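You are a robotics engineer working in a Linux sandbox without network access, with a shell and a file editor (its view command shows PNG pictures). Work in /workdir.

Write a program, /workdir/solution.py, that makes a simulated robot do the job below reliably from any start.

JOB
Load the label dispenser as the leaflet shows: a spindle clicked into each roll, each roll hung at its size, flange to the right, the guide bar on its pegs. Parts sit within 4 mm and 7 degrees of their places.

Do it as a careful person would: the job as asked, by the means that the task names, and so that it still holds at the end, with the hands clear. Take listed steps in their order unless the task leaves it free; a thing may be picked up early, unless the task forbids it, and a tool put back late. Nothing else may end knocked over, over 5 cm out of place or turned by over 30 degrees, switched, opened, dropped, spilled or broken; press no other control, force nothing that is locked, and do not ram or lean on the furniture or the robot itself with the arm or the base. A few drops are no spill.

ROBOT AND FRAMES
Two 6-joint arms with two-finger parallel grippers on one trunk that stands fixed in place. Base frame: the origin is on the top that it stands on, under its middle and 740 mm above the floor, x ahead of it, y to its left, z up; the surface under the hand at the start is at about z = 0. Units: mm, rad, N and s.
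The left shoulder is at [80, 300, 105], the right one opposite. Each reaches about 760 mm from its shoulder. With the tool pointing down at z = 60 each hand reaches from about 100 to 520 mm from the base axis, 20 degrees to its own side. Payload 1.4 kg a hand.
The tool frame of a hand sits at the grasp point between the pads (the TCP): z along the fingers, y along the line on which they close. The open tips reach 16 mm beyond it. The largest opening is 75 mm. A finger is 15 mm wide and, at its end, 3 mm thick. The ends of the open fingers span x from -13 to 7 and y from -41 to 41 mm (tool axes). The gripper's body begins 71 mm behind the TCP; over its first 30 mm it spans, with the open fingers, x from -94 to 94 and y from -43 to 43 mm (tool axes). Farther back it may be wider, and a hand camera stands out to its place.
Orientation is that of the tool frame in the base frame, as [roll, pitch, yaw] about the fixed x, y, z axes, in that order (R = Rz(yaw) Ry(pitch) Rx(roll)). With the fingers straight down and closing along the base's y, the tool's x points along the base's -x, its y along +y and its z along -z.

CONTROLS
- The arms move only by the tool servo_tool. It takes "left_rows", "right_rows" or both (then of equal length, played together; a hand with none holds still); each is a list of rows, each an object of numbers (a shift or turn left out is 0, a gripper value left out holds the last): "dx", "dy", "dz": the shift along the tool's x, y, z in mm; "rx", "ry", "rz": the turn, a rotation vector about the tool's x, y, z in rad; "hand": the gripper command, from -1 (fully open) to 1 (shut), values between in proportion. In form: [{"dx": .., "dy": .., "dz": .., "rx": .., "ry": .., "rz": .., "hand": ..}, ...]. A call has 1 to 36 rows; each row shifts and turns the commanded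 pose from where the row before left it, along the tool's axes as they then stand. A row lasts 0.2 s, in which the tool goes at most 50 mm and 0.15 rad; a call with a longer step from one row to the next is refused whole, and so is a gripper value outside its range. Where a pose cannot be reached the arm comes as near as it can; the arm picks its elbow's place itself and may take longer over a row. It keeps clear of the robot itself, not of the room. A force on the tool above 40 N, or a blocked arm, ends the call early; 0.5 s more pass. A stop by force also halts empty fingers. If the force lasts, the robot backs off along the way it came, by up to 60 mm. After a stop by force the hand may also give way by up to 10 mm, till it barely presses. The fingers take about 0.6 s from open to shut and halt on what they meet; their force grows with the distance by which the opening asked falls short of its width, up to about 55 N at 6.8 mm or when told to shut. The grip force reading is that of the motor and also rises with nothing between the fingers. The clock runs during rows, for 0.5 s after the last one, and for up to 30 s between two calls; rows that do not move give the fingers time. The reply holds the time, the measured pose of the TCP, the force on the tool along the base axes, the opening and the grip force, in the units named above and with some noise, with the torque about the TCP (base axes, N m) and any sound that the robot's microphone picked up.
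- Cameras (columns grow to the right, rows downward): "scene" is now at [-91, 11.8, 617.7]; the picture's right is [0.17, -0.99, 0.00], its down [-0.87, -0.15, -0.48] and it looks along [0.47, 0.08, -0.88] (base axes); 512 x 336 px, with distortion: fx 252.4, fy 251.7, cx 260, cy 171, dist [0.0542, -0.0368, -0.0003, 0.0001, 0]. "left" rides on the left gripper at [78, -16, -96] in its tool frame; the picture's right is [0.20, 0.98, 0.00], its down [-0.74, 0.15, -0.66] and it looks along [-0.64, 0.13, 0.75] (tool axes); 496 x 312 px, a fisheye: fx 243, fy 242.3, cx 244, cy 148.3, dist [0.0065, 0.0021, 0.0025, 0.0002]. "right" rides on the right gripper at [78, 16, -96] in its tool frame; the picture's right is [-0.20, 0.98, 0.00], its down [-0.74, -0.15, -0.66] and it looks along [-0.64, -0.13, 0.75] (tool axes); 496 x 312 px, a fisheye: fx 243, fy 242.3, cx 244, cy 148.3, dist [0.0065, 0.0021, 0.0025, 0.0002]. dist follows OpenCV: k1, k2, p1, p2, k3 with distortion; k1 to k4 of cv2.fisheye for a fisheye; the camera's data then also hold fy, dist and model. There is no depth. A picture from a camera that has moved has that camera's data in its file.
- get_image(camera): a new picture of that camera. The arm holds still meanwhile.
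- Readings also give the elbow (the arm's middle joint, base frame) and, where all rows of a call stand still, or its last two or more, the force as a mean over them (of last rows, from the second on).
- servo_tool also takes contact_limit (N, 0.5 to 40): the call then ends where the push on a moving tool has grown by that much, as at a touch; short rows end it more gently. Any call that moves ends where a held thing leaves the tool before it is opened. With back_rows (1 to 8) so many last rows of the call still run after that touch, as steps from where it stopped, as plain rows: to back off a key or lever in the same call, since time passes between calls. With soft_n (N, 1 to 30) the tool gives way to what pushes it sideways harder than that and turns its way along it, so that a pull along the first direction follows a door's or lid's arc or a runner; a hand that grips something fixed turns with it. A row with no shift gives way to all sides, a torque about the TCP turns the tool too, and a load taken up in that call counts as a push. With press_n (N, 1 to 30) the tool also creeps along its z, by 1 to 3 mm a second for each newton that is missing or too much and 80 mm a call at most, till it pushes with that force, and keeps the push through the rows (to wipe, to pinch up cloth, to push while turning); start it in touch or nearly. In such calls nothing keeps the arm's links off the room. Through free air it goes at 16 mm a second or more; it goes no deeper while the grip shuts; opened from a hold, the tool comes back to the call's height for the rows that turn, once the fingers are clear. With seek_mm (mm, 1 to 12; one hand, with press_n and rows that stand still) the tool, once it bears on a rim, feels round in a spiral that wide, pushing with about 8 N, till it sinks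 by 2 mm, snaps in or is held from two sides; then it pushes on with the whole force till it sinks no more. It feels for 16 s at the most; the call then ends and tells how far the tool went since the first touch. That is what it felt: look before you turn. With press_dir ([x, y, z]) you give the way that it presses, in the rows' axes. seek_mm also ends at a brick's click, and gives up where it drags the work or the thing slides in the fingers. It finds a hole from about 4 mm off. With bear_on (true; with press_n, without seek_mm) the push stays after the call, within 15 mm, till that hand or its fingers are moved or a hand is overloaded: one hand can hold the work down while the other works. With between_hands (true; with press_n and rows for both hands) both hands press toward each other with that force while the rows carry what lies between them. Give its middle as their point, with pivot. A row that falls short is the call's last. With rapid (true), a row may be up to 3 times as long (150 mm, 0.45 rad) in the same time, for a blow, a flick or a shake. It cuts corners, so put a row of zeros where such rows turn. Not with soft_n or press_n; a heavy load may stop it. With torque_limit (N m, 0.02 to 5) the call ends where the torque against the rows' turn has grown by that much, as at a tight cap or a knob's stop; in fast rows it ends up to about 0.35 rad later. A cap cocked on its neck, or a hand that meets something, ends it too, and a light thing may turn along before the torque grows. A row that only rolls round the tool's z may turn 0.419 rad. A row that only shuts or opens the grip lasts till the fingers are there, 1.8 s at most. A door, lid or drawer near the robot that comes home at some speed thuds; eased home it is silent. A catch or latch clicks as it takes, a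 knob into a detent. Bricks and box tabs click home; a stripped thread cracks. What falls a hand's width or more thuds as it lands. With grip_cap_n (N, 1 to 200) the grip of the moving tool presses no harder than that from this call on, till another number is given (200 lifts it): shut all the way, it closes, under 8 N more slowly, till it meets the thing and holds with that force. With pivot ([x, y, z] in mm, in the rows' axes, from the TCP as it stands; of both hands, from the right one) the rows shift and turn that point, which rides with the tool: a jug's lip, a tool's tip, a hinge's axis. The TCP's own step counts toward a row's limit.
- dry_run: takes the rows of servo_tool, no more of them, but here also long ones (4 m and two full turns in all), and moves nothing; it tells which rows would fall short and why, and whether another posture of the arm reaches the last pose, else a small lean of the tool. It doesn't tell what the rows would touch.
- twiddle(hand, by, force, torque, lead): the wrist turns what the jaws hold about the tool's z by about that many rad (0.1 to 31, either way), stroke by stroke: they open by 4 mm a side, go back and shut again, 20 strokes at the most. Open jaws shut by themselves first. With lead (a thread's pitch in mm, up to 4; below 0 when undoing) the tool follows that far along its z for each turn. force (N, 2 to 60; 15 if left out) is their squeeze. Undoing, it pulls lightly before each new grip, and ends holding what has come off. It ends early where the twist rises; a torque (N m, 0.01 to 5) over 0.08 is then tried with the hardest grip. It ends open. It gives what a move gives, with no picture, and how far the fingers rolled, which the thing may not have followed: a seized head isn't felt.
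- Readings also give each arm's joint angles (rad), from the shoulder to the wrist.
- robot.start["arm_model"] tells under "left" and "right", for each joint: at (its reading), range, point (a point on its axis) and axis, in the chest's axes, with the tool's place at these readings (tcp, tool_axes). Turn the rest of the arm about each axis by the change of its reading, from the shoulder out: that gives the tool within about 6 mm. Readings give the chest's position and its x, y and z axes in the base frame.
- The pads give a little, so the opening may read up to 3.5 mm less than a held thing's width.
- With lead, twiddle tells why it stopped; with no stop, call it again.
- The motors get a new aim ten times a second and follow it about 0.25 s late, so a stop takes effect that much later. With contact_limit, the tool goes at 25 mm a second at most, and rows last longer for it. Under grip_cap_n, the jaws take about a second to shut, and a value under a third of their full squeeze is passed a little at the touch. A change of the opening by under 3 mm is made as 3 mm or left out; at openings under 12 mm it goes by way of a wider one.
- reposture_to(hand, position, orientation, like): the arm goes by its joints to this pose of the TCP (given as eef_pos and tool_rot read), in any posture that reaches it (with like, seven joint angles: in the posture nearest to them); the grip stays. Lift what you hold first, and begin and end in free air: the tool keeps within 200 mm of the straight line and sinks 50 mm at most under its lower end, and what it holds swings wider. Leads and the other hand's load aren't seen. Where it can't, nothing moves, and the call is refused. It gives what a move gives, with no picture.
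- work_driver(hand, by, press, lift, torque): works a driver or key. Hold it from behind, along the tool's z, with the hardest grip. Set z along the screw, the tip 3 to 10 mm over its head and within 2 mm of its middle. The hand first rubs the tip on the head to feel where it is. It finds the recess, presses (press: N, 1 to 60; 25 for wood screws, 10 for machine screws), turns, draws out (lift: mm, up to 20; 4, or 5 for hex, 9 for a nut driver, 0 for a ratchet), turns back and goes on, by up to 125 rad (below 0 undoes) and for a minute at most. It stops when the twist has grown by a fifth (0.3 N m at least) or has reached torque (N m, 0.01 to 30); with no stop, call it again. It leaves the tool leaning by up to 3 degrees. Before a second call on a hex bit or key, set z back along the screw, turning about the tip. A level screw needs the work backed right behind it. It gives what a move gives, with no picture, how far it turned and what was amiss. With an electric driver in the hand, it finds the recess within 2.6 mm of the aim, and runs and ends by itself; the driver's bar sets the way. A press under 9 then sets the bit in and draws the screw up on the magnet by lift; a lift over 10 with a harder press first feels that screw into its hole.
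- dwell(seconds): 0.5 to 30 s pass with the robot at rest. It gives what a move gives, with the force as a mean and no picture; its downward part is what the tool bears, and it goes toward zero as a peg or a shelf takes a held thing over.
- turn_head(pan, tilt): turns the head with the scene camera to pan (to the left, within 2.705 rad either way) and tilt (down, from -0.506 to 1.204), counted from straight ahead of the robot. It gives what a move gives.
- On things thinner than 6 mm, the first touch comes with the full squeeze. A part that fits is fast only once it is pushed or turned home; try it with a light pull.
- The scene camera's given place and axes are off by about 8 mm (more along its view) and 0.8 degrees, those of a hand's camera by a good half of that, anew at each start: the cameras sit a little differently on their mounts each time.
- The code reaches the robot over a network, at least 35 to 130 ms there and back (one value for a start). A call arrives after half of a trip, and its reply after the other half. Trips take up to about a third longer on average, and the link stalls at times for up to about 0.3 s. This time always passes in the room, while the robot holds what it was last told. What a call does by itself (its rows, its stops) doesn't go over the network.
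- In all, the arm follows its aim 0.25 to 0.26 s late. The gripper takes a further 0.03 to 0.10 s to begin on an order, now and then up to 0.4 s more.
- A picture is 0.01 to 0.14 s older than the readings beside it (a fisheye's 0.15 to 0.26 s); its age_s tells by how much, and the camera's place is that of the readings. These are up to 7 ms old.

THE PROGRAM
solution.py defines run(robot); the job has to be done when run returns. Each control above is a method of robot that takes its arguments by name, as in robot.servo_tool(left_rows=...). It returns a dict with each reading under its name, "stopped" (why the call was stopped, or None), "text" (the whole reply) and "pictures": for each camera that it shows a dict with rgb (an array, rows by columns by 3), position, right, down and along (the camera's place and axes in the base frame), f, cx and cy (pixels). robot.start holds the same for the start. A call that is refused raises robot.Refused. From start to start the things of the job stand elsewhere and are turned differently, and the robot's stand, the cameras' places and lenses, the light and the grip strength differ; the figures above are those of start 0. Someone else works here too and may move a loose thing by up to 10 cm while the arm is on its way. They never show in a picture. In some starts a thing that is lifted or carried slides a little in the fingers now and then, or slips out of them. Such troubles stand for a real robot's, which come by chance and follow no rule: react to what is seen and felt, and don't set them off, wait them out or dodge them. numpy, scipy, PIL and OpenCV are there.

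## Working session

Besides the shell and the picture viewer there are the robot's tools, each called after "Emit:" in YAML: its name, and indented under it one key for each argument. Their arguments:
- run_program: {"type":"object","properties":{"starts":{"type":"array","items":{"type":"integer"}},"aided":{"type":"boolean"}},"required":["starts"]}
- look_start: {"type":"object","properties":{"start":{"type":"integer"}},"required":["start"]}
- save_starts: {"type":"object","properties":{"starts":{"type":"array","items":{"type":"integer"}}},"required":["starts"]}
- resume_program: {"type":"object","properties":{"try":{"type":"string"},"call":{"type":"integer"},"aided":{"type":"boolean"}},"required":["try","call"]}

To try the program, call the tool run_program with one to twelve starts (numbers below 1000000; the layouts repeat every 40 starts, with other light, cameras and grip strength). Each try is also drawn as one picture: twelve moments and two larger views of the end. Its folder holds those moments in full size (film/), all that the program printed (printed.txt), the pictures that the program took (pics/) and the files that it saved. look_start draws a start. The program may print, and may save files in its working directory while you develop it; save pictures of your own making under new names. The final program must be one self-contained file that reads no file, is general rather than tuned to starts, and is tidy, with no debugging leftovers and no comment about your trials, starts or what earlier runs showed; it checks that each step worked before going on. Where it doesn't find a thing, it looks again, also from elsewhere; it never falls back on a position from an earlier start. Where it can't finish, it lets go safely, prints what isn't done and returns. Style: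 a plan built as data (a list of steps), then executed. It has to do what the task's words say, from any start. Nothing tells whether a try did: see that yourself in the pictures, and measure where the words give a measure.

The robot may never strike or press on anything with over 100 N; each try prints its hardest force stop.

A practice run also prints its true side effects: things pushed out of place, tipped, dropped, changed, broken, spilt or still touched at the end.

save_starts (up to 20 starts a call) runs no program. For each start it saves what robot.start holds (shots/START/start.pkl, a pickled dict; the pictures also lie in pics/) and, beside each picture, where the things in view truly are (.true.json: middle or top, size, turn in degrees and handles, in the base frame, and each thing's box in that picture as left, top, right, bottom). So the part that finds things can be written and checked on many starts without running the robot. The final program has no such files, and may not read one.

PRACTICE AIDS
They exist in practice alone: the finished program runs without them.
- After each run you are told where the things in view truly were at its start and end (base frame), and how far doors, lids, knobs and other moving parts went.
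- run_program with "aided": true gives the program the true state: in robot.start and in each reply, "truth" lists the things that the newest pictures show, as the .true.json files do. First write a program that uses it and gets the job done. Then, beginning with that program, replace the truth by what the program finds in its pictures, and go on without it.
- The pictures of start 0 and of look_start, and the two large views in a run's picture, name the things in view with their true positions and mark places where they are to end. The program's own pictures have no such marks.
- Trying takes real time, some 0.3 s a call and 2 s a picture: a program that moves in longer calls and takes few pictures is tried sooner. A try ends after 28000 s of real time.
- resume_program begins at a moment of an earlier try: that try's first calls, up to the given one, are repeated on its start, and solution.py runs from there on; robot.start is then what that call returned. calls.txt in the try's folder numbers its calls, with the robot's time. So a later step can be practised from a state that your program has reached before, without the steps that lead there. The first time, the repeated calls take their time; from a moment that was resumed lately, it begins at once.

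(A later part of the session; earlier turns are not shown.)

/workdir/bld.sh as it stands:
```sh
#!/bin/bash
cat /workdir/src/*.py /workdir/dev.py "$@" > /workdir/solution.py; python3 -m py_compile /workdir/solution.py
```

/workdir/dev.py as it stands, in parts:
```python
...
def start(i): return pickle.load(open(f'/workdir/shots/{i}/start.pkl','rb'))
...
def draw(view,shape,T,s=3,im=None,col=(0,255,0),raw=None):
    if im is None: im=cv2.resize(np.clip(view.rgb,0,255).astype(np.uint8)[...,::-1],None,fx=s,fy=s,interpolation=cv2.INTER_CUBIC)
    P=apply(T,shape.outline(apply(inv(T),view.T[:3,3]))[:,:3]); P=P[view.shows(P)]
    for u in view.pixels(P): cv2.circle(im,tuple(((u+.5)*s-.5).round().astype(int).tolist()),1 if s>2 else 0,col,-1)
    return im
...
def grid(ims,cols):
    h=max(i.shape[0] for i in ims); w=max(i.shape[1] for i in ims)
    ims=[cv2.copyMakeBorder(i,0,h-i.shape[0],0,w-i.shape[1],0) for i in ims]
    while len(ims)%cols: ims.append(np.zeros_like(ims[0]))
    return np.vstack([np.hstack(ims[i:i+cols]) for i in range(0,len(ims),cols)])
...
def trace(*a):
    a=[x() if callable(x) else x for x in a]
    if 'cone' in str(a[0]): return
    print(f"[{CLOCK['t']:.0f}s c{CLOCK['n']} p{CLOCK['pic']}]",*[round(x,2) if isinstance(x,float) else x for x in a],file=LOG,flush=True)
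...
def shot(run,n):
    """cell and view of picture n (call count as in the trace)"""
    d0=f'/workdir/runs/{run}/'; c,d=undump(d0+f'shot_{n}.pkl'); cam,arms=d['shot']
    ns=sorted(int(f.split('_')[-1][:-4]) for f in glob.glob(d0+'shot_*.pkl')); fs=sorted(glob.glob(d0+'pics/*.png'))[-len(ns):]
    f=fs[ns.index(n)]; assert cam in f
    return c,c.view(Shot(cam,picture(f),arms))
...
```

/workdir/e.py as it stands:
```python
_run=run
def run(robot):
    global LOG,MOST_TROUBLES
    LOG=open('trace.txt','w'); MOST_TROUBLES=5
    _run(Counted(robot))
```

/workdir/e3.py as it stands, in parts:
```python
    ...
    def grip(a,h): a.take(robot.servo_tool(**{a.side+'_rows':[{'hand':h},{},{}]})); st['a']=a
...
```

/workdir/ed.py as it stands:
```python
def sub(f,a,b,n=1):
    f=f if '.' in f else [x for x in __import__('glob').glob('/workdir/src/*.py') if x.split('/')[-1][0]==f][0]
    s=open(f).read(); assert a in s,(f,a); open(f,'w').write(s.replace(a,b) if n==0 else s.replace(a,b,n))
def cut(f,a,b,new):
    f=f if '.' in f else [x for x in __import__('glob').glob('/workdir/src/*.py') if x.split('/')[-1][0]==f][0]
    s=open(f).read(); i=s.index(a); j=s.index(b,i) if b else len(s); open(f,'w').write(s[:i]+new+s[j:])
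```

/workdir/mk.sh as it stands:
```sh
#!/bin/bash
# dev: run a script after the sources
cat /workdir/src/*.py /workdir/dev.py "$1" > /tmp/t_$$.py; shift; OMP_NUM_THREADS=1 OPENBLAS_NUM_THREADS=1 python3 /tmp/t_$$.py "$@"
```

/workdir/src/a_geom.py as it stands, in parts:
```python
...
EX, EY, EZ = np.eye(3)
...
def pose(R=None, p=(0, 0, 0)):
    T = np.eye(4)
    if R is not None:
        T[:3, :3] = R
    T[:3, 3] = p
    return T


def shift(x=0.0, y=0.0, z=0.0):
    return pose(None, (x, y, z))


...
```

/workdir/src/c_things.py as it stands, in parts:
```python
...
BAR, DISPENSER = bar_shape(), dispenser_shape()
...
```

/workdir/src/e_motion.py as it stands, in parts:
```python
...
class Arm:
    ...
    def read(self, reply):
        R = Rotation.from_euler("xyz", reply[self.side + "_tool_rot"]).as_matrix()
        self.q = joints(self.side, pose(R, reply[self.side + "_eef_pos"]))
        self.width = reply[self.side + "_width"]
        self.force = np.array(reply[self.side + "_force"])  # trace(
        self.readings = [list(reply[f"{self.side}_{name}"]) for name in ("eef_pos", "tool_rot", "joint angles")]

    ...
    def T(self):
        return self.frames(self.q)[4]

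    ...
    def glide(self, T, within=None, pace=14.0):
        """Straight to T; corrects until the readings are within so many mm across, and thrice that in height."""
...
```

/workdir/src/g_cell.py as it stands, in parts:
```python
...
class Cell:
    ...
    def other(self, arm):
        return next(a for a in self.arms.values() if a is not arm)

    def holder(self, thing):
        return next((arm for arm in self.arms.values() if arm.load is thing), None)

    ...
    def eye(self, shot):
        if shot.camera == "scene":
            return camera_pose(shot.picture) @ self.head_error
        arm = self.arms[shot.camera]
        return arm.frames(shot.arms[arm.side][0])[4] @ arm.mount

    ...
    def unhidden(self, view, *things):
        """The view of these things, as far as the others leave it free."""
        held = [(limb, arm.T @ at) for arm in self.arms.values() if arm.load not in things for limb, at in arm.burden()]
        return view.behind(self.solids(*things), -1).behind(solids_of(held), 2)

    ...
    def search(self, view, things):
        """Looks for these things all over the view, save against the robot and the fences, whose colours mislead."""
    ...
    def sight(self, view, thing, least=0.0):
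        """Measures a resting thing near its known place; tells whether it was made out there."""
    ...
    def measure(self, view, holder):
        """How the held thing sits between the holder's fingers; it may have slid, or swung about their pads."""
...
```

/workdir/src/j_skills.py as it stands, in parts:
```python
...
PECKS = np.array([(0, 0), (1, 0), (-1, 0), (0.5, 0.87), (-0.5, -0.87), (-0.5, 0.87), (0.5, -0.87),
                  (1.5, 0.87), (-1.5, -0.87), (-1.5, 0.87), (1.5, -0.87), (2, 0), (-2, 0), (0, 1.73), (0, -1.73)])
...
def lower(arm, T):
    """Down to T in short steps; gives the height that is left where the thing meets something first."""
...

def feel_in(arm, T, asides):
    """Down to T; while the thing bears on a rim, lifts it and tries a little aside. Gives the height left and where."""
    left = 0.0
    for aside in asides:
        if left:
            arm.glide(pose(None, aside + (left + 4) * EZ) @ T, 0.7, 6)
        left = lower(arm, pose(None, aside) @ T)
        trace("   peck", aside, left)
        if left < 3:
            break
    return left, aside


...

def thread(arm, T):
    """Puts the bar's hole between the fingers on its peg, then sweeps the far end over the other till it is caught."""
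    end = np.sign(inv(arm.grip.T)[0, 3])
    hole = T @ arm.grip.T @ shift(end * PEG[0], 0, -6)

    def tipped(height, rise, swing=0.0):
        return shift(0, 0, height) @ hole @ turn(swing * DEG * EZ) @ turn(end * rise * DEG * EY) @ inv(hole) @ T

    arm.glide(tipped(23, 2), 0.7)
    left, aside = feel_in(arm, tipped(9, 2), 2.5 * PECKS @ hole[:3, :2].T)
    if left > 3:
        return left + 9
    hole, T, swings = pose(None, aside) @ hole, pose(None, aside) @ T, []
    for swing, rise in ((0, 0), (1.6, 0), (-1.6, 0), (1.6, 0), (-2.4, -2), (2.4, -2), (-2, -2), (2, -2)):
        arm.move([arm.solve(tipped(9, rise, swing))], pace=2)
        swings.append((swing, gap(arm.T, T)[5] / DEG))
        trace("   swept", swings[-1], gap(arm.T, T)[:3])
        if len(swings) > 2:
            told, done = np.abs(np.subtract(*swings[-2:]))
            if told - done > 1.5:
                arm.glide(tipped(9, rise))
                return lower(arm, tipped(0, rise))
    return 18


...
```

```bash
cd /workdir; for r in 039_start40 039_start44 038_start34; do echo $r; grep -B16 -m1 'TROUBLE.*roll stops' runs/$r/trace.txt | cut -c1-170; done
```

```text
039_start40
[655s c376 p376]   in hand 0.83 [-0.18  0.19 -1.   -0.19 -0.1  -0.  ] err [-0.9  1.   0.7] t1
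[655s c376 p376] == hang roll L at its size
[655s c376 p376] black roll pass>R w56z3t90 c2.8
[669s c381 p381]   in hand 0.79 [-0.2   0.26 -1.   -0.55 -0.38 -0.  ] err [-1.5 -1.4 -1.1] t57
[670s c383 p383]   pass 0.79 [-0.61  2.58  0.94 -0.24 -0.03 -0.24] [-0.6   2.68 -0.12  0.06 -0.08  0.16]
[677s c387 p383]   shut right 54.1
[682s c391 p391]   in hand 0.78 [-0.49 -0.05 -0.43 -0.    0.56 -0.14] err [-1.5  0.9 -0.8] t57
[685s c392 p391] == hang roll L at its size
[685s c392 p391] black roll put R w56z3t89 tilt15 c1.4
[692s c395 p395]   in hand 0.8 [ 0.   -0.02 -1.06 -0.    0.35 -0.06] err [-1.7 -1.   0.5] t91
[692s c395 p395]   sight dispenser 0.8 [301.    24.28   0.52] 0 err [-1.5 -0.6  0.5] t0
[696s c399 p399]   in hand 0.79 [ 0.02  0.   -1.09  0.    0.25  0.05] err [-0.4 -2.   0.2] t90
[696s c399 p399]   sight dispenser 0.8 [302.27  23.4    0.4 ] 0 err [-0.3 -1.4  0.4] t0
[701s c403 p399]    lower [1.22 2.41 4.12] [1.1 4.5 3.4]
[702s c404 p399]    lower [0.73 2.5  3.63] [0.8 4.1 4.9]
[704s c405 p399]    lower [0.63 2.19 3.26] [0.  1.5 4.2]
[706s c406 p399] TROUBLE the black roll stops 36 mm above its place
039_start44
[545s c330 p330]   in hand 0.79 [ 0.36  0.62 -0.9  -0.57 -1.94 -0.01] err [-0.4 -1.2 -1.1] t57
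[547s c332 p332]   pass 0.77 [-0.12  1.6  -0.94  0.16  0.86 -0.72] [-0.42  1.82 -1.11  0.46  1.91 -1.48]
[554s c337 p332]   shut right 54.8
[558s c341 p341]   in hand 0.76 [ 0.87 -0.52 -0.74  0.01  0.84  0.71] err [-1.3  0.3 -2.3] t57
[562s c342 p341] == hang roll L at its size
[562s c342 p341] black roll put R w56z2t89 tilt15 c1.5
[569s c345 p345]   in hand 0.76 [ 1.2  -0.48 -1.2   0.    0.54  0.52] err [-0.9  0.3 -0.1] t91
[569s c345 p345]   sight dispenser 0.77 [309.86  47.06   0.61] 0 err [-0.7  0.2  0.6] t0
[572s c349 p349]   in hand 0.77 [ 1.24 -0.47 -1.23  0.    0.54  0.45] err [-0.6  0.1 -0.1] t90
[572s c349 p349]   sight dispenser 0.77 [310.66  46.44   0.74] 0 err [ 0.1 -0.5  0.7] t0
[578s c355 p349]       glide [[-0.6, -0.4, 1.1], [-0.0, 0.3, 5.4], [0.9, -0.1, 0.6], [-0.6, -0.9, 1.1], [1.2, 0.1, -0.7], [0.5, -0.7, 0.4]]
[580s c356 p349]    lower [0.89 2.62 3.58] [2.3 5.  3.4]
[581s c357 p349]    lower [0.7  2.4  3.19] [1.9 3.6 5.1]
[582s c358 p349]    lower [0.9 2.  3. ] [1.8 5.6 7.2]
[585s c360 p349]    lower [-0.4   1.04 16.03] [0.8 3.4 7.2]
[586s c361 p349]    lower [ 0.29 -0.12 15.1 ] [2.3 3.1 9.2]
[588s c362 p349] TROUBLE the black roll stops 35 mm above its place
038_start34
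[583s c332 p332] == hang roll L at its size
[583s c332 p332] black roll pass>R w56z1t75 c3.3
[598s c337 p337]   in hand 0.84 [-0.31  0.51 -0.21 -0.25 -1.1  -0.07] err [-3.3 -0.8 -1.5] t58
[600s c339 p339]   pass 0.72 [ 0.34  2.13 -0.75  0.12  0.66 -0.13] [ 0.57  1.98 -1.87  0.42  0.45  0.44]
[606s c343 p339]   shut right 54.8
[610s c347 p347]   in hand 0.75 [-0.71  0.47  0.06  0.07  0.04  0.27] err [-2.  -0.  -1.9] t58
[614s c348 p347] == hang roll L at its size
[614s c348 p347] black roll put R w56z1t75 tilt21 c1.5
[621s c351 p351]   in hand 0.77 [-0.68  0.45  0.08  0.05 -0.01  0.18] err [-3.1  0.4 -0.7] t91
[621s c351 p351]   sight dispenser 0.77 [277.39 137.91   0.86] 0 err [-3.1 -0.8  0.9] t0
[624s c355 p355]   in hand 0.78 [-0.82  0.43  0.26  0.03  0.33  0.1 ] err [-2.7  0.9  0. ] t90
[624s c355 p355]   sight dispenser 0.79 [277.34 138.7    1.02] 0 err [-3.1 -0.1  1. ] t0
[633s c363 p355]       glide [[1.2, -0.0, 7.0], [1.3, -1.2, -3.0], [-1.4, 1.0, -0.9], [-0.7, 0.9, -1.6], [0.9, -0.1, 3.0], [1.0, 0.6, -0.4], [0.7, 0.9, 2.4], [0.3, -0.2, 
[635s c364 p355]    lower [ 0.03 -1.12  0.38] [2.6 6.4 1.1]
[638s c366 p355]    lower [ 0.05  0.59 15.09] [3.1 5.8 8.7]
[639s c367 p355]    lower [ 1.29 -0.46 14.19] [-1.9 -1.7  5. ]
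[642s c368 p355] TROUBLE the black roll stops 34 mm above its place
```

```bash
cd /workdir; cat > x.py <<'EOF'
ims=[]
for i,cam in ((239,'right'),(206,'left'),(233,'right'),(245,'left'),(247,'right'),(212,'right'),(240,'scene'),(228,'scene'),(223,'scene')):
    im=np.asarray(start(i)['pictures'][cam]['rgb'],np.uint8)[...,::-1].copy(); cv2.putText(im,f'{i} {cam}',(5,15),0,0.5,(0,255,0),1); ims.append(im)
cv2.imwrite('v/a.png',grid(ims,3))
EOF
./mk.sh x.py
```

```text
(no output)
```

View /workdir/v/a.png

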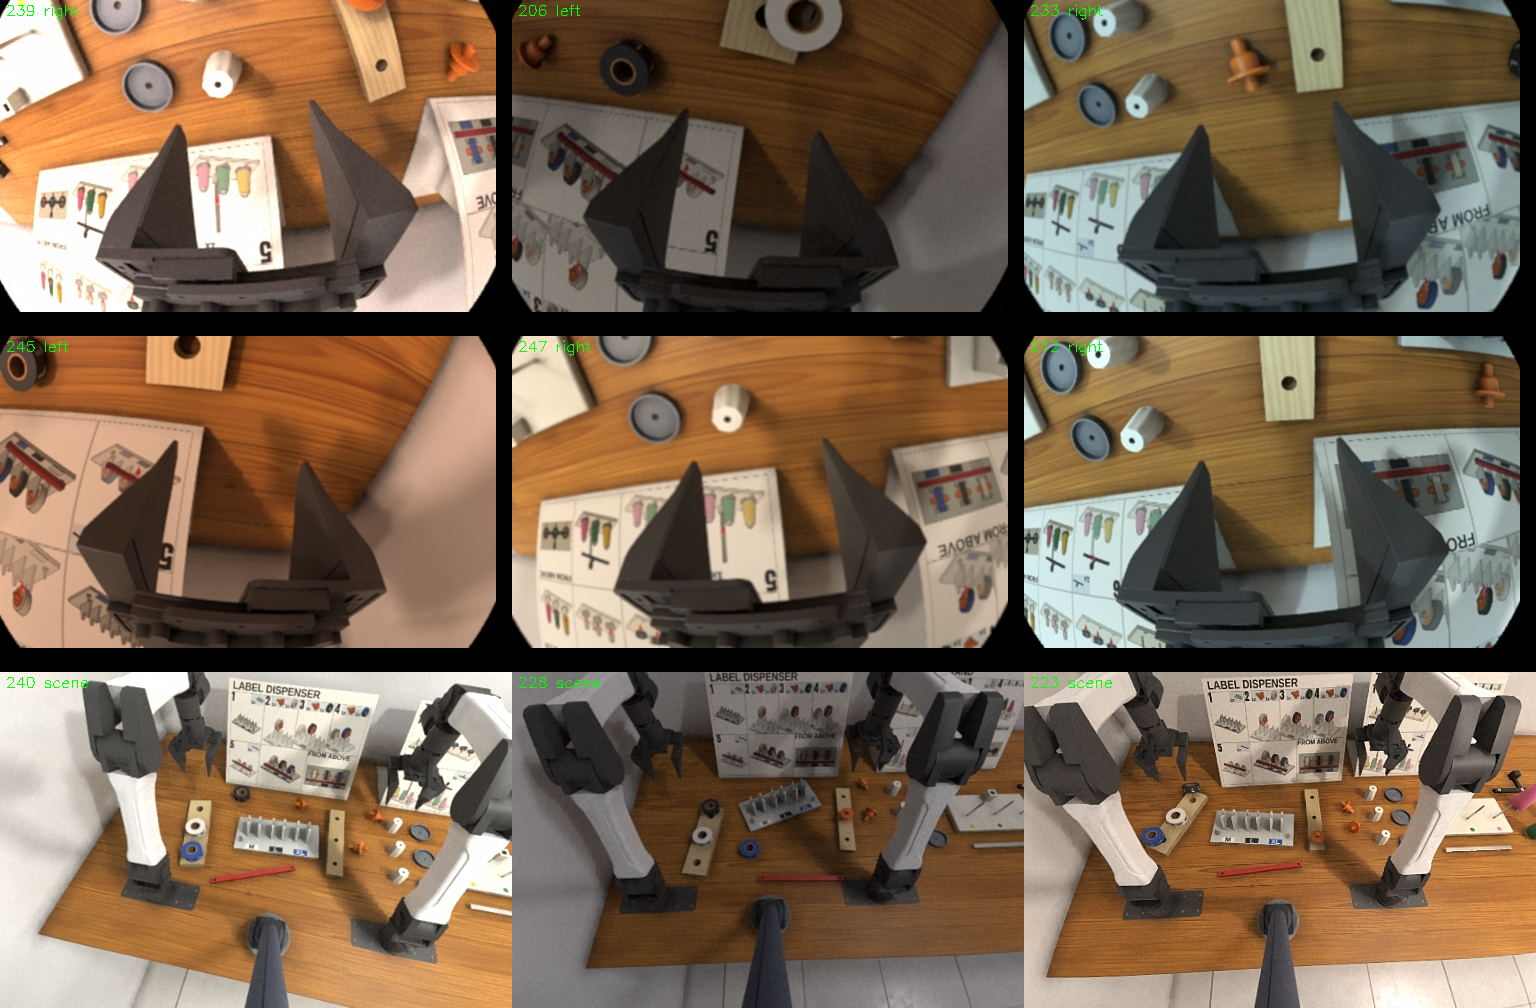

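```bash
cd /workdir; cat > st.py <<'EOF'
import glob,re,sys,collections
rows=[]
for d in sorted(sum((glob.glob(f'runs/{r}_start*') for r in sys.argv[1:]),[])):
    try: L=open(d+'/trace.txt').read().split('\n')
    except: continue
    for i,l in enumerate(L):
        m=re.search(r'spindle put (\w) (\S+) tilt(\d+) c(\S+)',l)
        if m:
            seg=[]
            for x in L[i+1:]:
                if '==' in x: break
                seg.append(x)
            p=[float(x.split()[-1]) for x in seg if 'peck' in x]
            if p: rows.append((m[1],int(m[3]),m[2],float(m[4]),len(p),any('TROUBLE' in x for x in seg),d[5:],[round(x) for x in p]))
B=collections.defaultdict(list)
for r in rows: B[r[0],r[1]//15*15].append(r)
for k in sorted(B): print(k,len(B[k]),'pecked',sum(r[4]>1 for r in B[k]),'failed',sum(r[5] for r in B[k]))
for r in rows:
    if r[4]>1: print(r)
EOF
python3 st.py 03[0-9]
```

```text
('L', 0) 10 pecked 0 failed 0
('L', 15) 22 pecked 0 failed 0
('L', 30) 7 pecked 0 failed 0
('L', 45) 6 pecked 0 failed 0
('L', 60) 5 pecked 0 failed 0
('R', 0) 1 pecked 0 failed 0
('R', 15) 13 pecked 4 failed 0
('R', 30) 4 pecked 0 failed 0
('R', 45) 10 pecked 4 failed 2
('R', 60) 24 pecked 2 failed 3
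('R', 45, 'w12z22t-45', 1.6, 2, False, '035_start24', [10, 1])
('R', 29, 'w12z25t-29', 1.0, 3, False, '035_start26', [11, 11, 0])
('R', 29, 'w12z24t-29', 1.0, 5, False, '035_start28', [10, 13, 14, 14, -2])
('R', 61, 'w12z23t-61', 2.8, 7, True, '038_start33', [11, 15, 15, 15, 12, 12, 11])
('R', 59, 'w12z22t-59', 2.2, 7, True, '038_start33', [11, 14, 14, 14, 10, 11, 14])
('R', 29, 'w12z21t-29', 1.1, 2, False, '038_start36', [10, 0])
('R', 45, 'w12z25t-45', 1.4, 2, False, '038_start38', [12, -1])
('R', 60, 'w12z22t-60', 2.1, 7, True, '039_start40', [9, 14, 14, 14, 10, 10, 13])
('R', 29, 'w12z23t-29', 1.0, 2, False, '039_start43', [10, -1])
('R', 45, 'w12z23t-45', 1.5, 7, True, '039_start45', [9, 13, 13, 12, 12, 13, 11])
```

```bash
cd /workdir; cat > st.py <<'EOF'
import glob,re,sys,collections,numpy as np
rows=[];passes=[0,0];takes=[0,0]
for d in sorted(sum((glob.glob(f'runs/{r}_start*') for r in sys.argv[1:]),[])):
    try: L=open(d+'/trace.txt').read().split('\n')
    except: continue
    for i,l in enumerate(L):
        seg=[]
        for x in L[i+1:i+200]:
            if '==' in x: break
            seg.append(x)
        bad=[x.split('TROUBLE')[1] for x in seg if 'TROUBLE' in x and 'left the tool' not in x]
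        if ' pass>' in l:
            passes[0]+=1; passes[1]+=bool(bad)
            if bad: print('pass',d,bad)
        m=re.search(r'(spindle|roll|bar) put (\w) (\S+) tilt(\d+) c(\S+)',l)
        if m:
            kind=L[i-1].split('== ')[1].split()[0]
            s=[re.search(r'sight .*?\[(.*?)\]',x) for x in seg]; s=[x for x in s if x and {'stand':'roll','lay':'loading','hang':'disp','put':'disp'}[kind] in x[0]]
            if not s or not any('lower' in x for x in seg): continue
            p=np.array(s[-1][1].split(),float); r=np.hypot(p[0]-60,p[1]-(300 if m[2]=='L' else -300))
            rows.append((kind,int(r//50*50),sum('peck' in x for x in seg)>1,bool(bad)))
B=collections.defaultdict(list)
for r in rows: B[r[:2]].append(r)
for k in sorted(B): print(k,len(B[k]),'pecked',sum(r[2] for r in B[k]),'failed',sum(r[3] for r in B[k]))
print('passes',passes)
EOF
python3 st.py 03[0-9]
```

```text
('hang', 300) 12 pecked 0 failed 0
('hang', 350) 26 pecked 0 failed 0
('hang', 400) 54 pecked 0 failed 3
('hang', 450) 5 pecked 0 failed 1
('hang', 500) 4 pecked 0 failed 0
('lay', 150) 15 pecked 0 failed 0
('lay', 200) 29 pecked 0 failed 0
('lay', 250) 31 pecked 0 failed 0
('lay', 300) 6 pecked 0 failed 0
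('lay', 450) 1 pecked 0 failed 0
('put', 250) 1 pecked 0 failed 0
('put', 300) 11 pecked 0 failed 0
('put', 350) 13 pecked 4 failed 0
('put', 400) 8 pecked 1 failed 0
('stand', 100) 3 pecked 0 failed 0
('stand', 150) 5 pecked 0 failed 0
('stand', 200) 19 pecked 0 failed 0
('stand', 250) 19 pecked 0 failed 0
('stand', 300) 4 pecked 0 failed 0
('stand', 400) 2 pecked 2 failed 2
('stand', 450) 7 pecked 0 failed 0
('stand', 500) 14 pecked 4 failed 0
('stand', 550) 14 pecked 3 failed 2
('stand', 600) 10 pecked 1 failed 1
('stand', 650) 5 pecked 0 failed 0
passes [108, 0]
```

```bash
cd /workdir; cat > x.py <<'EOF'
from ed import *
cut('j','def feel_in(','def thread(','''def feel_in(arm, T, asides, lift=4.0):
    """Down to T; while the thing bears on a rim, lifts it and tries a little aside. Gives the height left and where."""
    left = 0.0
    for aside in asides:
        if left:
            arm.glide(pose(None, aside + (left + lift) * EZ) @ T, 0.7, 6)
        left = lower(arm, pose(None, aside) @ T)
        trace("   peck", aside, left)
        if left < 3:
            break
    return left, aside


def drop_in(arm, T):
    """Lifts so little between tries that a spindle stays in its roll and takes it along to the block's hole."""
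    return feel_in(arm, T, 3.5 * PECKS[[0, *range(7)]] @ np.eye(2, 3), 1.0)[0]


def slot_in(arm, T):
    """Lowers a roll between its walls, then with its plain face close by one, so that the flange passes the other."""
    axis, above = (T @ arm.grip.T)[:3, 2], None
    for height, asides in ((33, (1, 3, -1)), (20, (-1.7, 0.5, -3)), (0, (0,))):
        if above:
            arm.glide(pose(None, above * EZ + asides[0] * axis) @ T, pace=6)
        left, above = feel_in(arm, shift(0, 0, height) @ T, np.outer(asides, axis))[0], height
        if left > 3:
            break
    return left + height


''')
EOF
python3 x.py; ./bld.sh e.py; cat tr.sh
```

```text
#!/bin/bash
# dev: condensed trace
grep -v -e "sight" -e "^\[.*\] \(left\|right\|scene\) " -e " glide " /workdir/runs/$1*_start$2/trace.txt | awk '{k=$0; sub(/^\[[^]]*\] /,"",k); if (k!=p || k !~ /^==/) print; if (k ~ /^==/) p=k}' | cut -c1-150
```

Emit:
run_program:
  starts: [54,239,240,228,206,233,245,247]
  aided: true

```text
start 54: the program ran to its end; ended at 970 s after 598 calls; force stops 0; side effects: none; picture: runs/045_start54/film.png
truly, at the start (base frame, mm): dispenser base middle [276.0, -80.0, 32.0], turned -94.0 degrees; label roll middle [211.0, 113.0, 28.0], turned 175.0 degrees; label roll middle [387.0, 241.0, 10.0], turned 38.0 degrees; label roll middle [253.0, 236.0, 10.0], turned -45.0 degrees; guide bar middle [139.0, -58.0, 6.0], turned -112.0 degrees; roll spindle middle [196.0, -279.0, 28.0], turned 91.0 degrees; roll spindle middle [276.0, -278.0, 28.0], turned 91.0 degrees; roll spindle middle [418.0, -54.0, 15.0], turned 28.0 degrees; cone holder middle [400.0, -422.0, 21.0], turned -90.0 degrees; spindle block middle [276.0, -278.0, 9.0], turned -89.0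 degrees; cone holder middle [315.0, -422.0, 21.0], turned -90.0 degrees; cone holder middle [230.0, -422.0, 21.0], turned -90.0 degrees; cone dish middle [399.0, -505.0, 6.0], turned -90.0 degrees; loading block middle [245.0, 136.0, 9.0], turned -85.0 degrees; cone dish middle [307.0, -505.0, 6.0], turned -90.0 degrees; cone dish middle [215.0, -505.0, 6.0], turned -90.0 degrees
truly, at the end (base frame, mm): dispenser base middle [317.0, -73.0, 32.0], turned -90.0 degrees; label roll middle [330.0, 1.0, 52.0], turned 0.0 degrees; label roll middle [330.0, -71.0, 52.0], turned 0.0 degrees; label roll middle [329.0, -144.0, 52.0], turned 0.0 degrees; guide bar middle [290.0, -73.0, 21.0], turned 90.0 degrees; roll spindle middle [329.0, -146.0, 52.0], turned 0.0 degrees; roll spindle middle [330.0, -73.0, 52.0], turned 0.0 degrees; roll spindle middle [330.0, 0.0, 52.0], turned 180.0 degrees
The dispenser is loaded.

start 239: the program ran to its end; ended at 919 s after 617 calls; force stops 0; side effects: none; picture: runs/045_start239/film.png
truly, at the start (base frame, mm): dispenser base middle [288.0, 50.0, 32.0], turned -90.0 degrees; label roll middle [278.0, 335.0, 10.0], turned -24.0 degrees; label roll middle [401.0, 286.0, 28.0], turned -107.0 degrees; label roll middle [218.0, 227.0, 28.0], turned -21.0 degrees; guide bar middle [147.0, 63.0, 6.0], turned -114.0 degrees; roll spindle middle [260.0, -216.0, 28.0], turned 107.0 degrees; roll spindle middle [336.0, -193.0, 28.0], turned 107.0 degrees; roll spindle middle [416.0, -62.0, 15.0], turned 18.0 degrees; cone holder middle [400.0, -322.0, 21.0], turned -90.0 degrees; cone holder middle [315.0, -322.0, 21.0], turned -90.0 degrees; loading block middle [310.0, 255.0, 9.0], turned -90.0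 degrees; cone dish middle [399.0, -405.0, 6.0], turned -90.0 degrees; spindle block middle [336.0, -193.0, 9.0], turned -73.0 degrees; cone dish middle [307.0, -405.0, 6.0], turned -90.0 degrees; cone holder middle [230.0, -322.0, 21.0], turned -90.0 degrees; cone dish middle [215.0, -405.0, 6.0], turned -90.0 degrees
truly, at the end (base frame, mm): dispenser base middle [288.0, 50.0, 32.0], turned -90.0 degrees; label roll middle [300.0, 123.0, 52.0], turned -180.0 degrees; label roll middle [300.0, 51.0, 52.0], turned -180.0 degrees; label roll middle [299.0, -20.0, 52.0], turned 0.0 degrees; guide bar middle [260.0, 50.0, 21.0], turned -90.0 degrees; roll spindle middle [299.0, -21.0, 52.0], turned 0.0 degrees; roll spindle middle [300.0, 49.0, 52.0], turned 0.0 degrees; roll spindle middle [300.0, 121.0, 52.0], turned -180.0 degrees
The dispenser is loaded.

start 240: the program ran to its end; ended at 855 s after 528 calls; force stops 0; side effects: none; picture: runs/045_start240/film.png
truly, at the start (base frame, mm): dispenser base middle [290.0, 24.0, 32.0], turned -86.0 degrees; label roll middle [257.0, 266.0, 28.0], turned -78.0 degrees; label roll middle [432.0, 170.0, 10.0], turned 10.0 degrees; label roll middle [179.0, 250.0, 28.0], turned 22.0 degrees; guide bar middle [156.0, 67.0, 6.0], turned 112.0 degrees; roll spindle middle [299.0, -214.0, 15.0], turned 105.0 degrees; roll spindle middle [429.0, -271.0, 15.0], turned -68.0 degrees; roll spindle middle [427.0, -34.0, 15.0], turned -33.0 degrees; cone holder middle [400.0, -322.0, 21.0], turned -90.0 degrees; cone holder middle [315.0, -322.0, 21.0], turned -90.0 degrees; cone dish middle [399.0, -405.0, 6.0], turned -90.0 degrees; loading block middle [257.0, 266.0, 9.0], turned -78.0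 degrees; cone dish middle [307.0, -405.0, 6.0], turned -90.0 degrees; cone holder middle [230.0, -322.0, 21.0], turned -90.0 degrees; spindle block middle [310.0, -150.0, 9.0], turned -90.0 degrees; cone dish middle [215.0, -405.0, 6.0], turned -90.0 degrees
truly, at the end (base frame, mm): dispenser base middle [290.0, 24.0, 32.0], turned -86.0 degrees; label roll middle [297.0, 98.0, 52.0], turned 4.0 degrees; label roll middle [302.0, 28.0, 52.0], turned 4.0 degrees; label roll middle [308.0, -44.0, 52.0], turned -176.0 degrees; guide bar middle [262.0, 22.0, 21.0], turned 94.0 degrees; roll spindle middle [302.0, 26.0, 52.0], turned -176.0 degrees; roll spindle middle [308.0, -46.0, 52.0], turned 4.0 degrees; roll spindle middle [297.0, 97.0, 52.0], turned -176.0 degrees
The dispenser is loaded.

start 228: the program ran to its end; ended at 1023 s after 629 calls; force stops 0; side effects: none; picture: runs/045_start228/film.png
truly, at the start (base frame, mm): dispenser base middle [358.0, -40.0, 32.0], turned -68.0 degrees; label roll middle [236.0, 193.0, 28.0], turned -99.0 degrees; label roll middle [340.0, 181.0, 28.0], turned 149.0 degrees; label roll middle [198.0, 56.0, 10.0], turned -33.0 degrees; guide bar middle [102.0, -88.0, 6.0], turned 88.0 degrees; roll spindle middle [305.0, -324.0, 15.0], turned 70.0 degrees; roll spindle middle [296.0, -243.0, 28.0], turned 84.0 degrees; roll spindle middle [429.0, -329.0, 15.0], turned -176.0 degrees; spindle block middle [296.0, -243.0, 9.0], turned -96.0 degrees; cone holder middle [400.0, -422.0, 21.0], turned -90.0 degrees; cone holder middle [315.0, -422.0, 21.0], turned -90.0 degrees; loading block middle [236.0, 193.0, 9.0], turned -99.0 degrees; cone holder middle [230.0, -422.0, 21.0], turned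 -90.0 degrees; cone dish middle [399.0, -505.0, 6.0], turned -90.0 degrees; cone dish middle [307.0, -505.0, 6.0], turned -90.0 degrees; cone dish middle [215.0, -505.0, 6.0], turned -90.0 degrees
truly, at the end (base frame, mm): dispenser base middle [368.0, -13.0, 32.0], turned -70.0 degrees; label roll middle [354.0, 59.0, 52.0], turned 20.0 degrees; label roll middle [379.0, -6.0, 52.0], turned 20.0 degrees; label roll middle [404.0, -73.0, 52.0], turned -160.0 degrees; guide bar middle [340.0, -24.0, 30.0], turned -69.0 degrees; roll spindle middle [379.0, -8.0, 52.0], turned -160.0 degrees; roll spindle middle [355.0, 57.0, 52.0], turned -160.0 degrees; roll spindle middle [404.0, -75.0, 52.0], turned -160.0 degrees
The dispenser is loaded.

start 206: the program ran to its end; ended at 988 s after 627 calls; force stops 0; side effects: none; picture: runs/045_start206/film.png
truly, at the start (base frame, mm): dispenser base middle [273.0, 57.0, 32.0], turned -88.0 degrees; label roll middle [337.0, 319.0, 28.0], turned 63.0 degrees; label roll middle [416.0, 167.0, 10.0], turned 37.0 degrees; label roll middle [244.0, 313.0, 28.0], turned 86.0 degrees; guide bar middle [153.0, 52.0, 6.0], turned -76.0 degrees; roll spindle middle [201.0, -235.0, 15.0], turned -80.0 degrees; roll spindle middle [368.0, -226.0, 15.0], turned 4.0 degrees; roll spindle middle [398.0, 41.0, 15.0], turned 147.0 degrees; cone holder middle [400.0, -322.0, 21.0], turned -90.0 degrees; cone holder middle [315.0, -322.0, 21.0], turned -90.0 degrees; cone dish middle [399.0, -405.0, 6.0], turned -90.0 degrees; loading block middle [267.0, 301.0, 9.0], turned -94.0 degrees; cone dish middle [307.0, -405.0, 6.0], turned -90.0 degrees; cone holder middle [230.0, -322.0, 21.0], turned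 -90.0 degrees; spindle block middle [310.0, -150.0, 9.0], turned -90.0 degrees; cone dish middle [215.0, -405.0, 6.0], turned -90.0 degrees
truly, at the end (base frame, mm): dispenser base middle [273.0, 57.0, 32.0], turned -88.0 degrees; label roll middle [283.0, 131.0, 52.0], turned -178.0 degrees; label roll middle [286.0, 59.0, 52.0], turned -178.0 degrees; label roll middle [288.0, -12.0, 52.0], turned 2.0 degrees; guide bar middle [246.0, 56.0, 21.0], turned -88.0 degrees; roll spindle middle [288.0, -13.0, 52.0], turned 2.0 degrees; roll spindle middle [286.0, 57.0, 52.0], turned 2.0 degrees; roll spindle middle [283.0, 129.0, 52.0], turned 2.0 degrees
The dispenser is loaded.

start 233: the program ran to its end; ended at 865 s after 539 calls; force stops 0; side effects: none; picture: runs/045_start233/film.png
truly, at the start (base frame, mm): dispenser base middle [288.0, -50.0, 32.0], turned -90.0 degrees; label roll middle [201.0, 168.0, 28.0], turned -74.0 degrees; label roll middle [399.0, 48.0, 10.0], turned 169.0 degrees; label roll middle [116.0, 123.0, 28.0], turned 127.0 degrees; guide bar middle [136.0, -48.0, 6.0], turned 63.0 degrees; roll spindle middle [230.0, -250.0, 28.0], turned 90.0 degrees; roll spindle middle [222.0, -335.0, 15.0], turned 65.0 degrees; roll spindle middle [391.0, -316.0, 15.0], turned 129.0 degrees; spindle block middle [310.0, -250.0, 9.0], turned -90.0 degrees; cone holder middle [400.0, -422.0, 21.0], turned -90.0 degrees; cone holder middle [315.0, -422.0, 21.0], turned -90.0 degrees; cone holder middle [230.0, -422.0, 21.0], turned -90.0 degrees; cone dish middle [399.0, -505.0, 6.0], turned -90.0 degrees; cone dish middle [307.0, -505.0, 6.0], turned -90.0 degrees; loading block middle [201.0, 168.0, 9.0],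 turned -74.0 degrees; cone dish middle [215.0, -505.0, 6.0], turned -90.0 degrees
truly, at the end (base frame, mm): dispenser base middle [287.0, -50.0, 32.0], turned -90.0 degrees; label roll middle [300.0, 24.0, 52.0], turned 180.0 degrees; label roll middle [301.0, -49.0, 52.0], turned 0.0 degrees; label roll middle [300.0, -121.0, 52.0], turned 0.0 degrees; guide bar middle [260.0, -51.0, 21.0], turned 90.0 degrees; roll spindle middle [300.0, 22.0, 52.0], turned 0.0 degrees; roll spindle middle [301.0, -51.0, 52.0], turned -180.0 degrees; roll spindle middle [300.0, -123.0, 52.0], turned 180.0 degrees
The dispenser is loaded.

start 245: the program ran to its end; ended at 970 s after 621 calls; force stops 0; side effects: none; picture: runs/045_start245/film.png
truly, at the start (base frame, mm): dispenser base middle [245.0, -35.0, 32.0], turned -90.0 degrees; label roll middle [273.0, 243.0, 28.0], turned -88.0 degrees; label roll middle [374.0, 67.0, 10.0], turned -151.0 degrees; label roll middle [157.0, 269.0, 24.0], turned 100.0 degrees; guide bar middle [94.0, 59.0, 6.0], turned 99.0 degrees; roll spindle middle [316.0, -269.0, 15.0], turned 21.0 degrees; roll spindle middle [260.0, -200.0, 28.0], turned 90.0 degrees; roll spindle middle [340.0, -200.0, 28.0], turned 90.0 degrees; cone holder middle [350.0, -372.0, 21.0], turned -90.0 degrees; loading block middle [273.0, 243.0, 9.0], turned -88.0 degrees; cone holder middle [265.0, -372.0, 21.0], turned -90.0 degrees; spindle block middle [260.0, -200.0, 9.0], turned -90.0 degrees; cone dish middle [349.0, -455.0, 6.0], turned -90.0 degrees; cone dish middle [257.0, -455.0, 6.0], turned -90.0 degrees; cone holder middle [180.0, -372.0, 21.0], turned -90.0 degrees; label dispenser leaflet middle [529.0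, 59.0, 133.0], turned -90.0 degrees
truly, at the end (base frame, mm): dispenser base middle [245.0, -35.0, 32.0], turned -90.0 degrees; label roll middle [257.0, 38.0, 52.0], turned -180.0 degrees; label roll middle [258.0, -32.0, 52.0], turned -179.0 degrees; label roll middle [257.0, -105.0, 52.0], turned 0.0 degrees; guide bar middle [217.0, -35.0, 21.0], turned 90.0 degrees; roll spindle middle [257.0, -106.0, 52.0], turned 0.0 degrees; roll spindle middle [257.0, 37.0, 52.0], turned 0.0 degrees; roll spindle middle [258.0, -33.0, 52.0], turned 1.0 degrees
lay roll XL on the loading block: the blue roll seems to lie where no grip serves
The dispenser is loaded.

start 247: the program ran to its end; ended at 809 s after 532 calls; force stops 0; side effects: none; picture: runs/045_start247/film.png
truly, at the start (base frame, mm): dispenser base middle [319.0, 30.0, 32.0], turned -80.0 degrees; label roll middle [251.0, 353.0, 10.0], turned 9.0 degrees; label roll middle [280.0, 244.0, 28.0], turned -40.0 degrees; label roll middle [178.0, 252.0, 28.0], turned 14.0 degrees; guide bar middle [169.0, 33.0, 6.0], turned -105.0 degrees; roll spindle middle [151.0, -183.0, 28.0], turned 101.0 degrees; roll spindle middle [229.0, -168.0, 28.0], turned 101.0 degrees; roll spindle middle [308.0, -153.0, 28.0], turned 101.0 degrees; cone holder middle [400.0, -322.0, 21.0], turned -90.0 degrees; cone holder middle [315.0, -322.0, 21.0], turned -90.0 degrees; cone dish middle [399.0, -405.0, 6.0], turned -90.0 degrees; loading block middle [258.0, 258.0, 9.0], turned -86.0 degrees; cone dish middle [307.0, -405.0, 6.0], turned -90.0 degrees; cone holder middle [230.0, -322.0, 21.0], turned -90.0 degrees; spindle block middle [229.0, -168.0, 9.0], turned -79.0 degrees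; cone dish middle [215.0, -405.0, 6.0], turned -90.0 degrees
truly, at the end (base frame, mm): dispenser base middle [319.0, 30.0, 32.0], turned -80.0 degrees; label roll middle [319.0, 105.0, 52.0], turned -170.0 degrees; label roll middle [331.0, 34.0, 52.0], turned -170.0 degrees; label roll middle [344.0, -36.0, 52.0], turned -170.0 degrees; guide bar middle [292.0, 26.0, 21.0], turned -80.0 degrees; roll spindle middle [344.0, -38.0, 52.0], turned 10.0 degrees; roll spindle middle [331.0, 32.0, 52.0], turned 10.0 degrees; roll spindle middle [320.0, 103.0, 52.0], turned -170.0 degrees
The dispenser is loaded.
```

```bash
cd /workdir; awk '/== put the guide bar/{f=1} f' runs/045_start228/trace.txt | cut -c1-170 | grep -v glide | tail -60
```

```text
[875s c536 p536] == put the guide bar on its pegs
[880s c539 p539]   sight guide bar 0.81 [ 98.55 -89.87   5.75] 0 err [-3.5 -1.9 -0.2] t0
[880s c539 p539] == put the guide bar on its pegs
[880s c539 p539] guide bar take R w14z3t0x108 tilt0 c2.3
[886s c543 p543]   sight guide bar 0.86 [ 99.72 -90.45   5.48] 0 err [-2.3 -2.5 -0.5] t0
[892s c548 p543]   shut right 13.3
[897s c552 p552]   in hand 0.82 [-0.46 -0.36 -0.35  0.37 -0.14  0.  ] err [-1.4 -2.7 -0.5] t0
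[897s c552 p552] == put the guide bar on its pegs
[897s c552 p552] guide bar put R w14z2t0x108 tilt0 c3.7
[906s c555 p555]   in hand 0.81 [-0.05  0.76  3.09  0.54 -1.39  0.57] err [1.1 0.3 5.9] t6
[906s c555 p555]   sight dispenser 0.67 [379.82  -9.05   0.12] 0 err [ 0.  -0.3  0.1] t0
[911s c560 p560]   in hand 0.8 [-0.3   0.91  2.94  1.45 -1.23  0.97] err [ 1.9 -1.1  6.6] t3
[911s c560 p560]   sight dispenser 0.66 [380.4   -9.67   0.16] 0 err [ 0.5 -0.8  0.1] t0
[922s c569 p560]    lower [-0.96  2.64  8.6 ] [-0.3  0.   1.6]
[923s c570 p560]    lower [-1.25  3.61  6.7 ] [-0.3 -0.2  5.6]
[924s c571 p560]    lower [-0.65  2.31  6.22] [ 1.8  0.9 10.7]
[924s c571 p560]    peck [0. 0. 0.] 6.22
[929s c574 p560]    lower [0.61 1.49 8.39] [4.  1.7 2.4]
[931s c575 p560]    lower [0.71 0.88 6.79] [2.9 1.5 7.9]
[932s c576 p560]    lower [0.51 1.57 6.48] [-1.3 -0.1  9.1]
[932s c576 p560]    peck [ 0.86 -2.35  0.01] 6.48
[941s c582 p560]    lower [-0.07  2.25  7.32] [-1.  -1.5  2.9]
[942s c583 p560]    lower [0.83 0.46 6.65] [ 1.3 -0.1  7.2]
[943s c584 p560]    lower [0.44 1.74 6.54] [ 2.4  0.4 10.3]
[943s c584 p560]    peck [-0.86  2.35 -0.01] 6.54
[948s c587 p560]    lower [0.69 0.97 7.39] [4.  1.5 6.2]
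[950s c588 p560]    lower [0.49 0.88 6.86] [1.8 0.8 8.8]
[951s c589 p560]    lower [0.09 1.46 6.36] [1.3 0.3 9.9]
[951s c589 p560]    peck [ 2.47 -0.43  0.01] 6.36
[959s c594 p560]    lower [0.44 2.36 7.13] [-1.3 -0.7  4.2]
[960s c595 p560]    lower [0.94 0.87 6.34] [ 0.8 -0.1  8.3]
[961s c596 p560]    lower [0.44 1.95 6.03] [-1.9 -0.7 10.6]
[961s c596 p560]    peck [-2.47  0.43 -0.01] 6.03
[970s c602 p560]    lower [0.86 1.91 7.26] [2.3 0.7 7.2]
[971s c603 p560]    lower [0.75 1.61 6.74] [5.4 0.8 9.4]
[972s c604 p560]    lower [0.65 1.71 6.53] [-0.3  0.   9.6]
[972s c604 p560]    peck [1.61 1.92 0.  ] 6.53
[979s c608 p560]    lower [-0.13  1.91  4.94] [-3.  -0.8  2. ]
[980s c609 p560]    lower [-0.23  1.96  1.16] [ 0.  -0.4  3.2]
[980s c609 p560]    peck [-1.61 -1.92 -0.  ] 1.16
[983s c610 p560]    swept (0, np.float64(0.14845383297291645)) [ 0.35  2.14 12.5 ]
[986s c611 p560]    swept (1.6, np.float64(1.1703001711879368)) [ 0.56  1.95 13.11]
[990s c612 p560]    swept (-1.6, np.float64(-0.12923921981773612)) [-0.53  2.09 10.62]
[993s c614 p560]    lower [-0.21  2.02  4.03] [-1.2 -1.5  3.2]
[994s c615 p560]    lower [-0.2   1.77  0.15] [ 1.7 -0.8  3.9]
[998s c619 p619]   clings? 0.86 0.67
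[1001s c622 p622]   sight guide bar 0.87 [340.34 -22.8   21.29] 0 err [ 0.3  1.2 -8.7] t5
[1001s c622 p622] == check the work, with the hands clear
[1017s c628 p628]   sight dispenser 0.69 [377.87  -6.3    0.68] 0 err [-1.9  2.3  0.6] t0
[1017s c628 p628]   sight guide bar 0.87 [339.69 -20.27  22.62] 0 err [-0.3  3.7 -7.4] t5
[1017s c628 p628]   sight white roll 0.64 [352.68  61.67  51.84] 92 err [-1.3  2.7 -0.2] t90
[1017s c628 p628]   sight black roll 0.77 [378.14  -3.26  50.88] 90 err [-0.9  2.7 -1.1] t90
[1017s c628 p628]   sight blue roll 0.7 [402.91 -71.51  50.53] 89 err [-1.1  1.5 -1.5] t90
```

View /workdir/runs/045_start228/film.png

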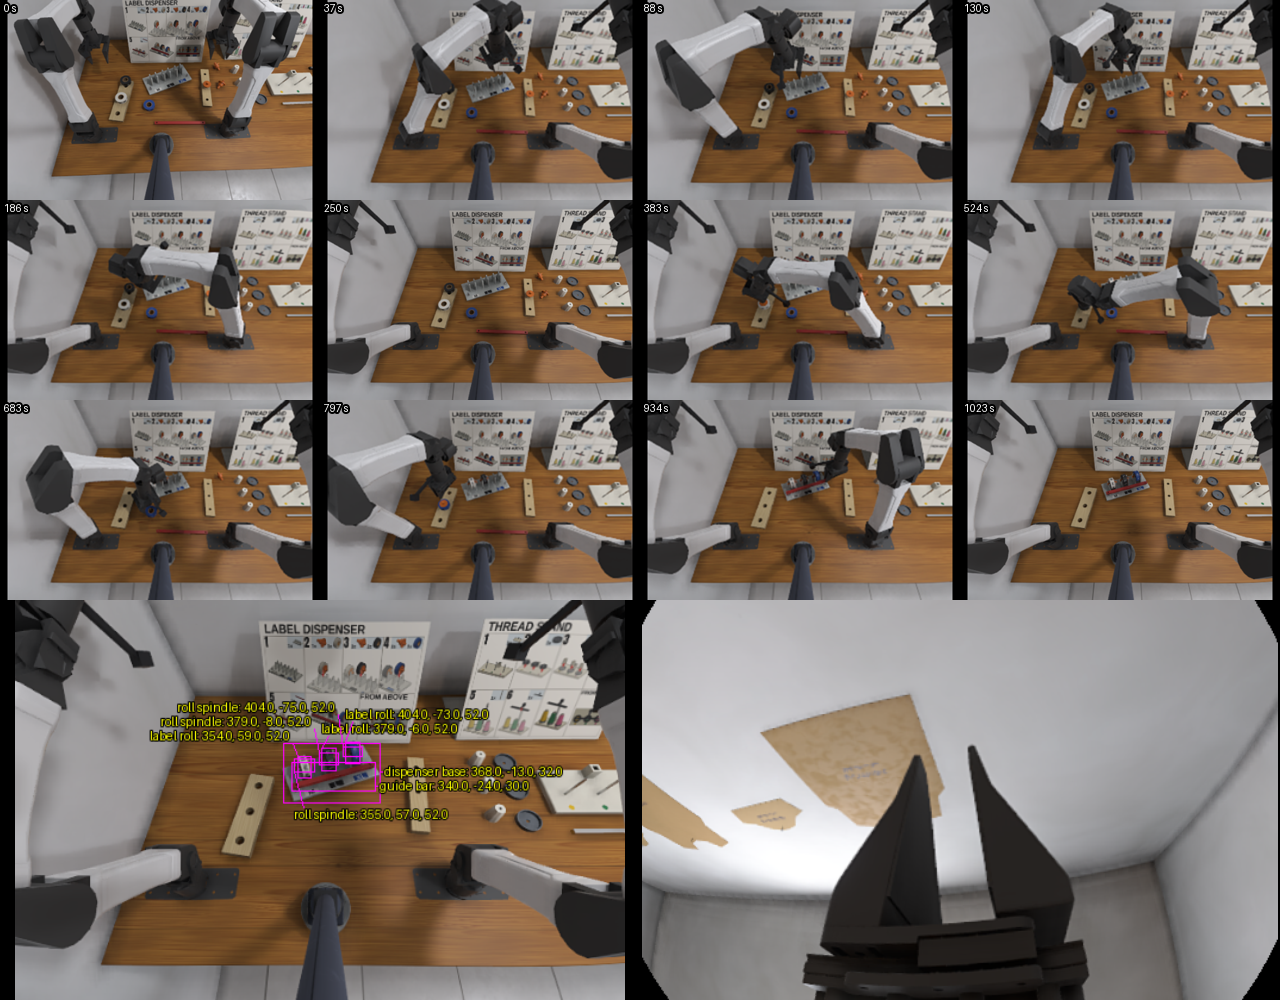

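```bash
cd /workdir; cat > x.py <<'EOF'
ims=[]
for n in (555,560,622,628):
    c,v=shot('045_start228',n); t=c['guide bar']; a=c.holder(t)
    if a: c.measure(v,a); T=a.T@a.grip.T
    else: c.sight(v,t); T=t.T
    im=cv2.resize(np.clip(v.rgb*1.4,0,255).astype(np.uint8)[...,::-1],None,fx=2,fy=2,interpolation=cv2.INTER_CUBIC)
    ims.append(draw(c.unhidden(v,t),BAR,T,2,im))
cv2.imwrite('v/a.png',grid(ims,2))
EOF
./mk.sh x.py >/dev/null
```

```text
(no output)
```

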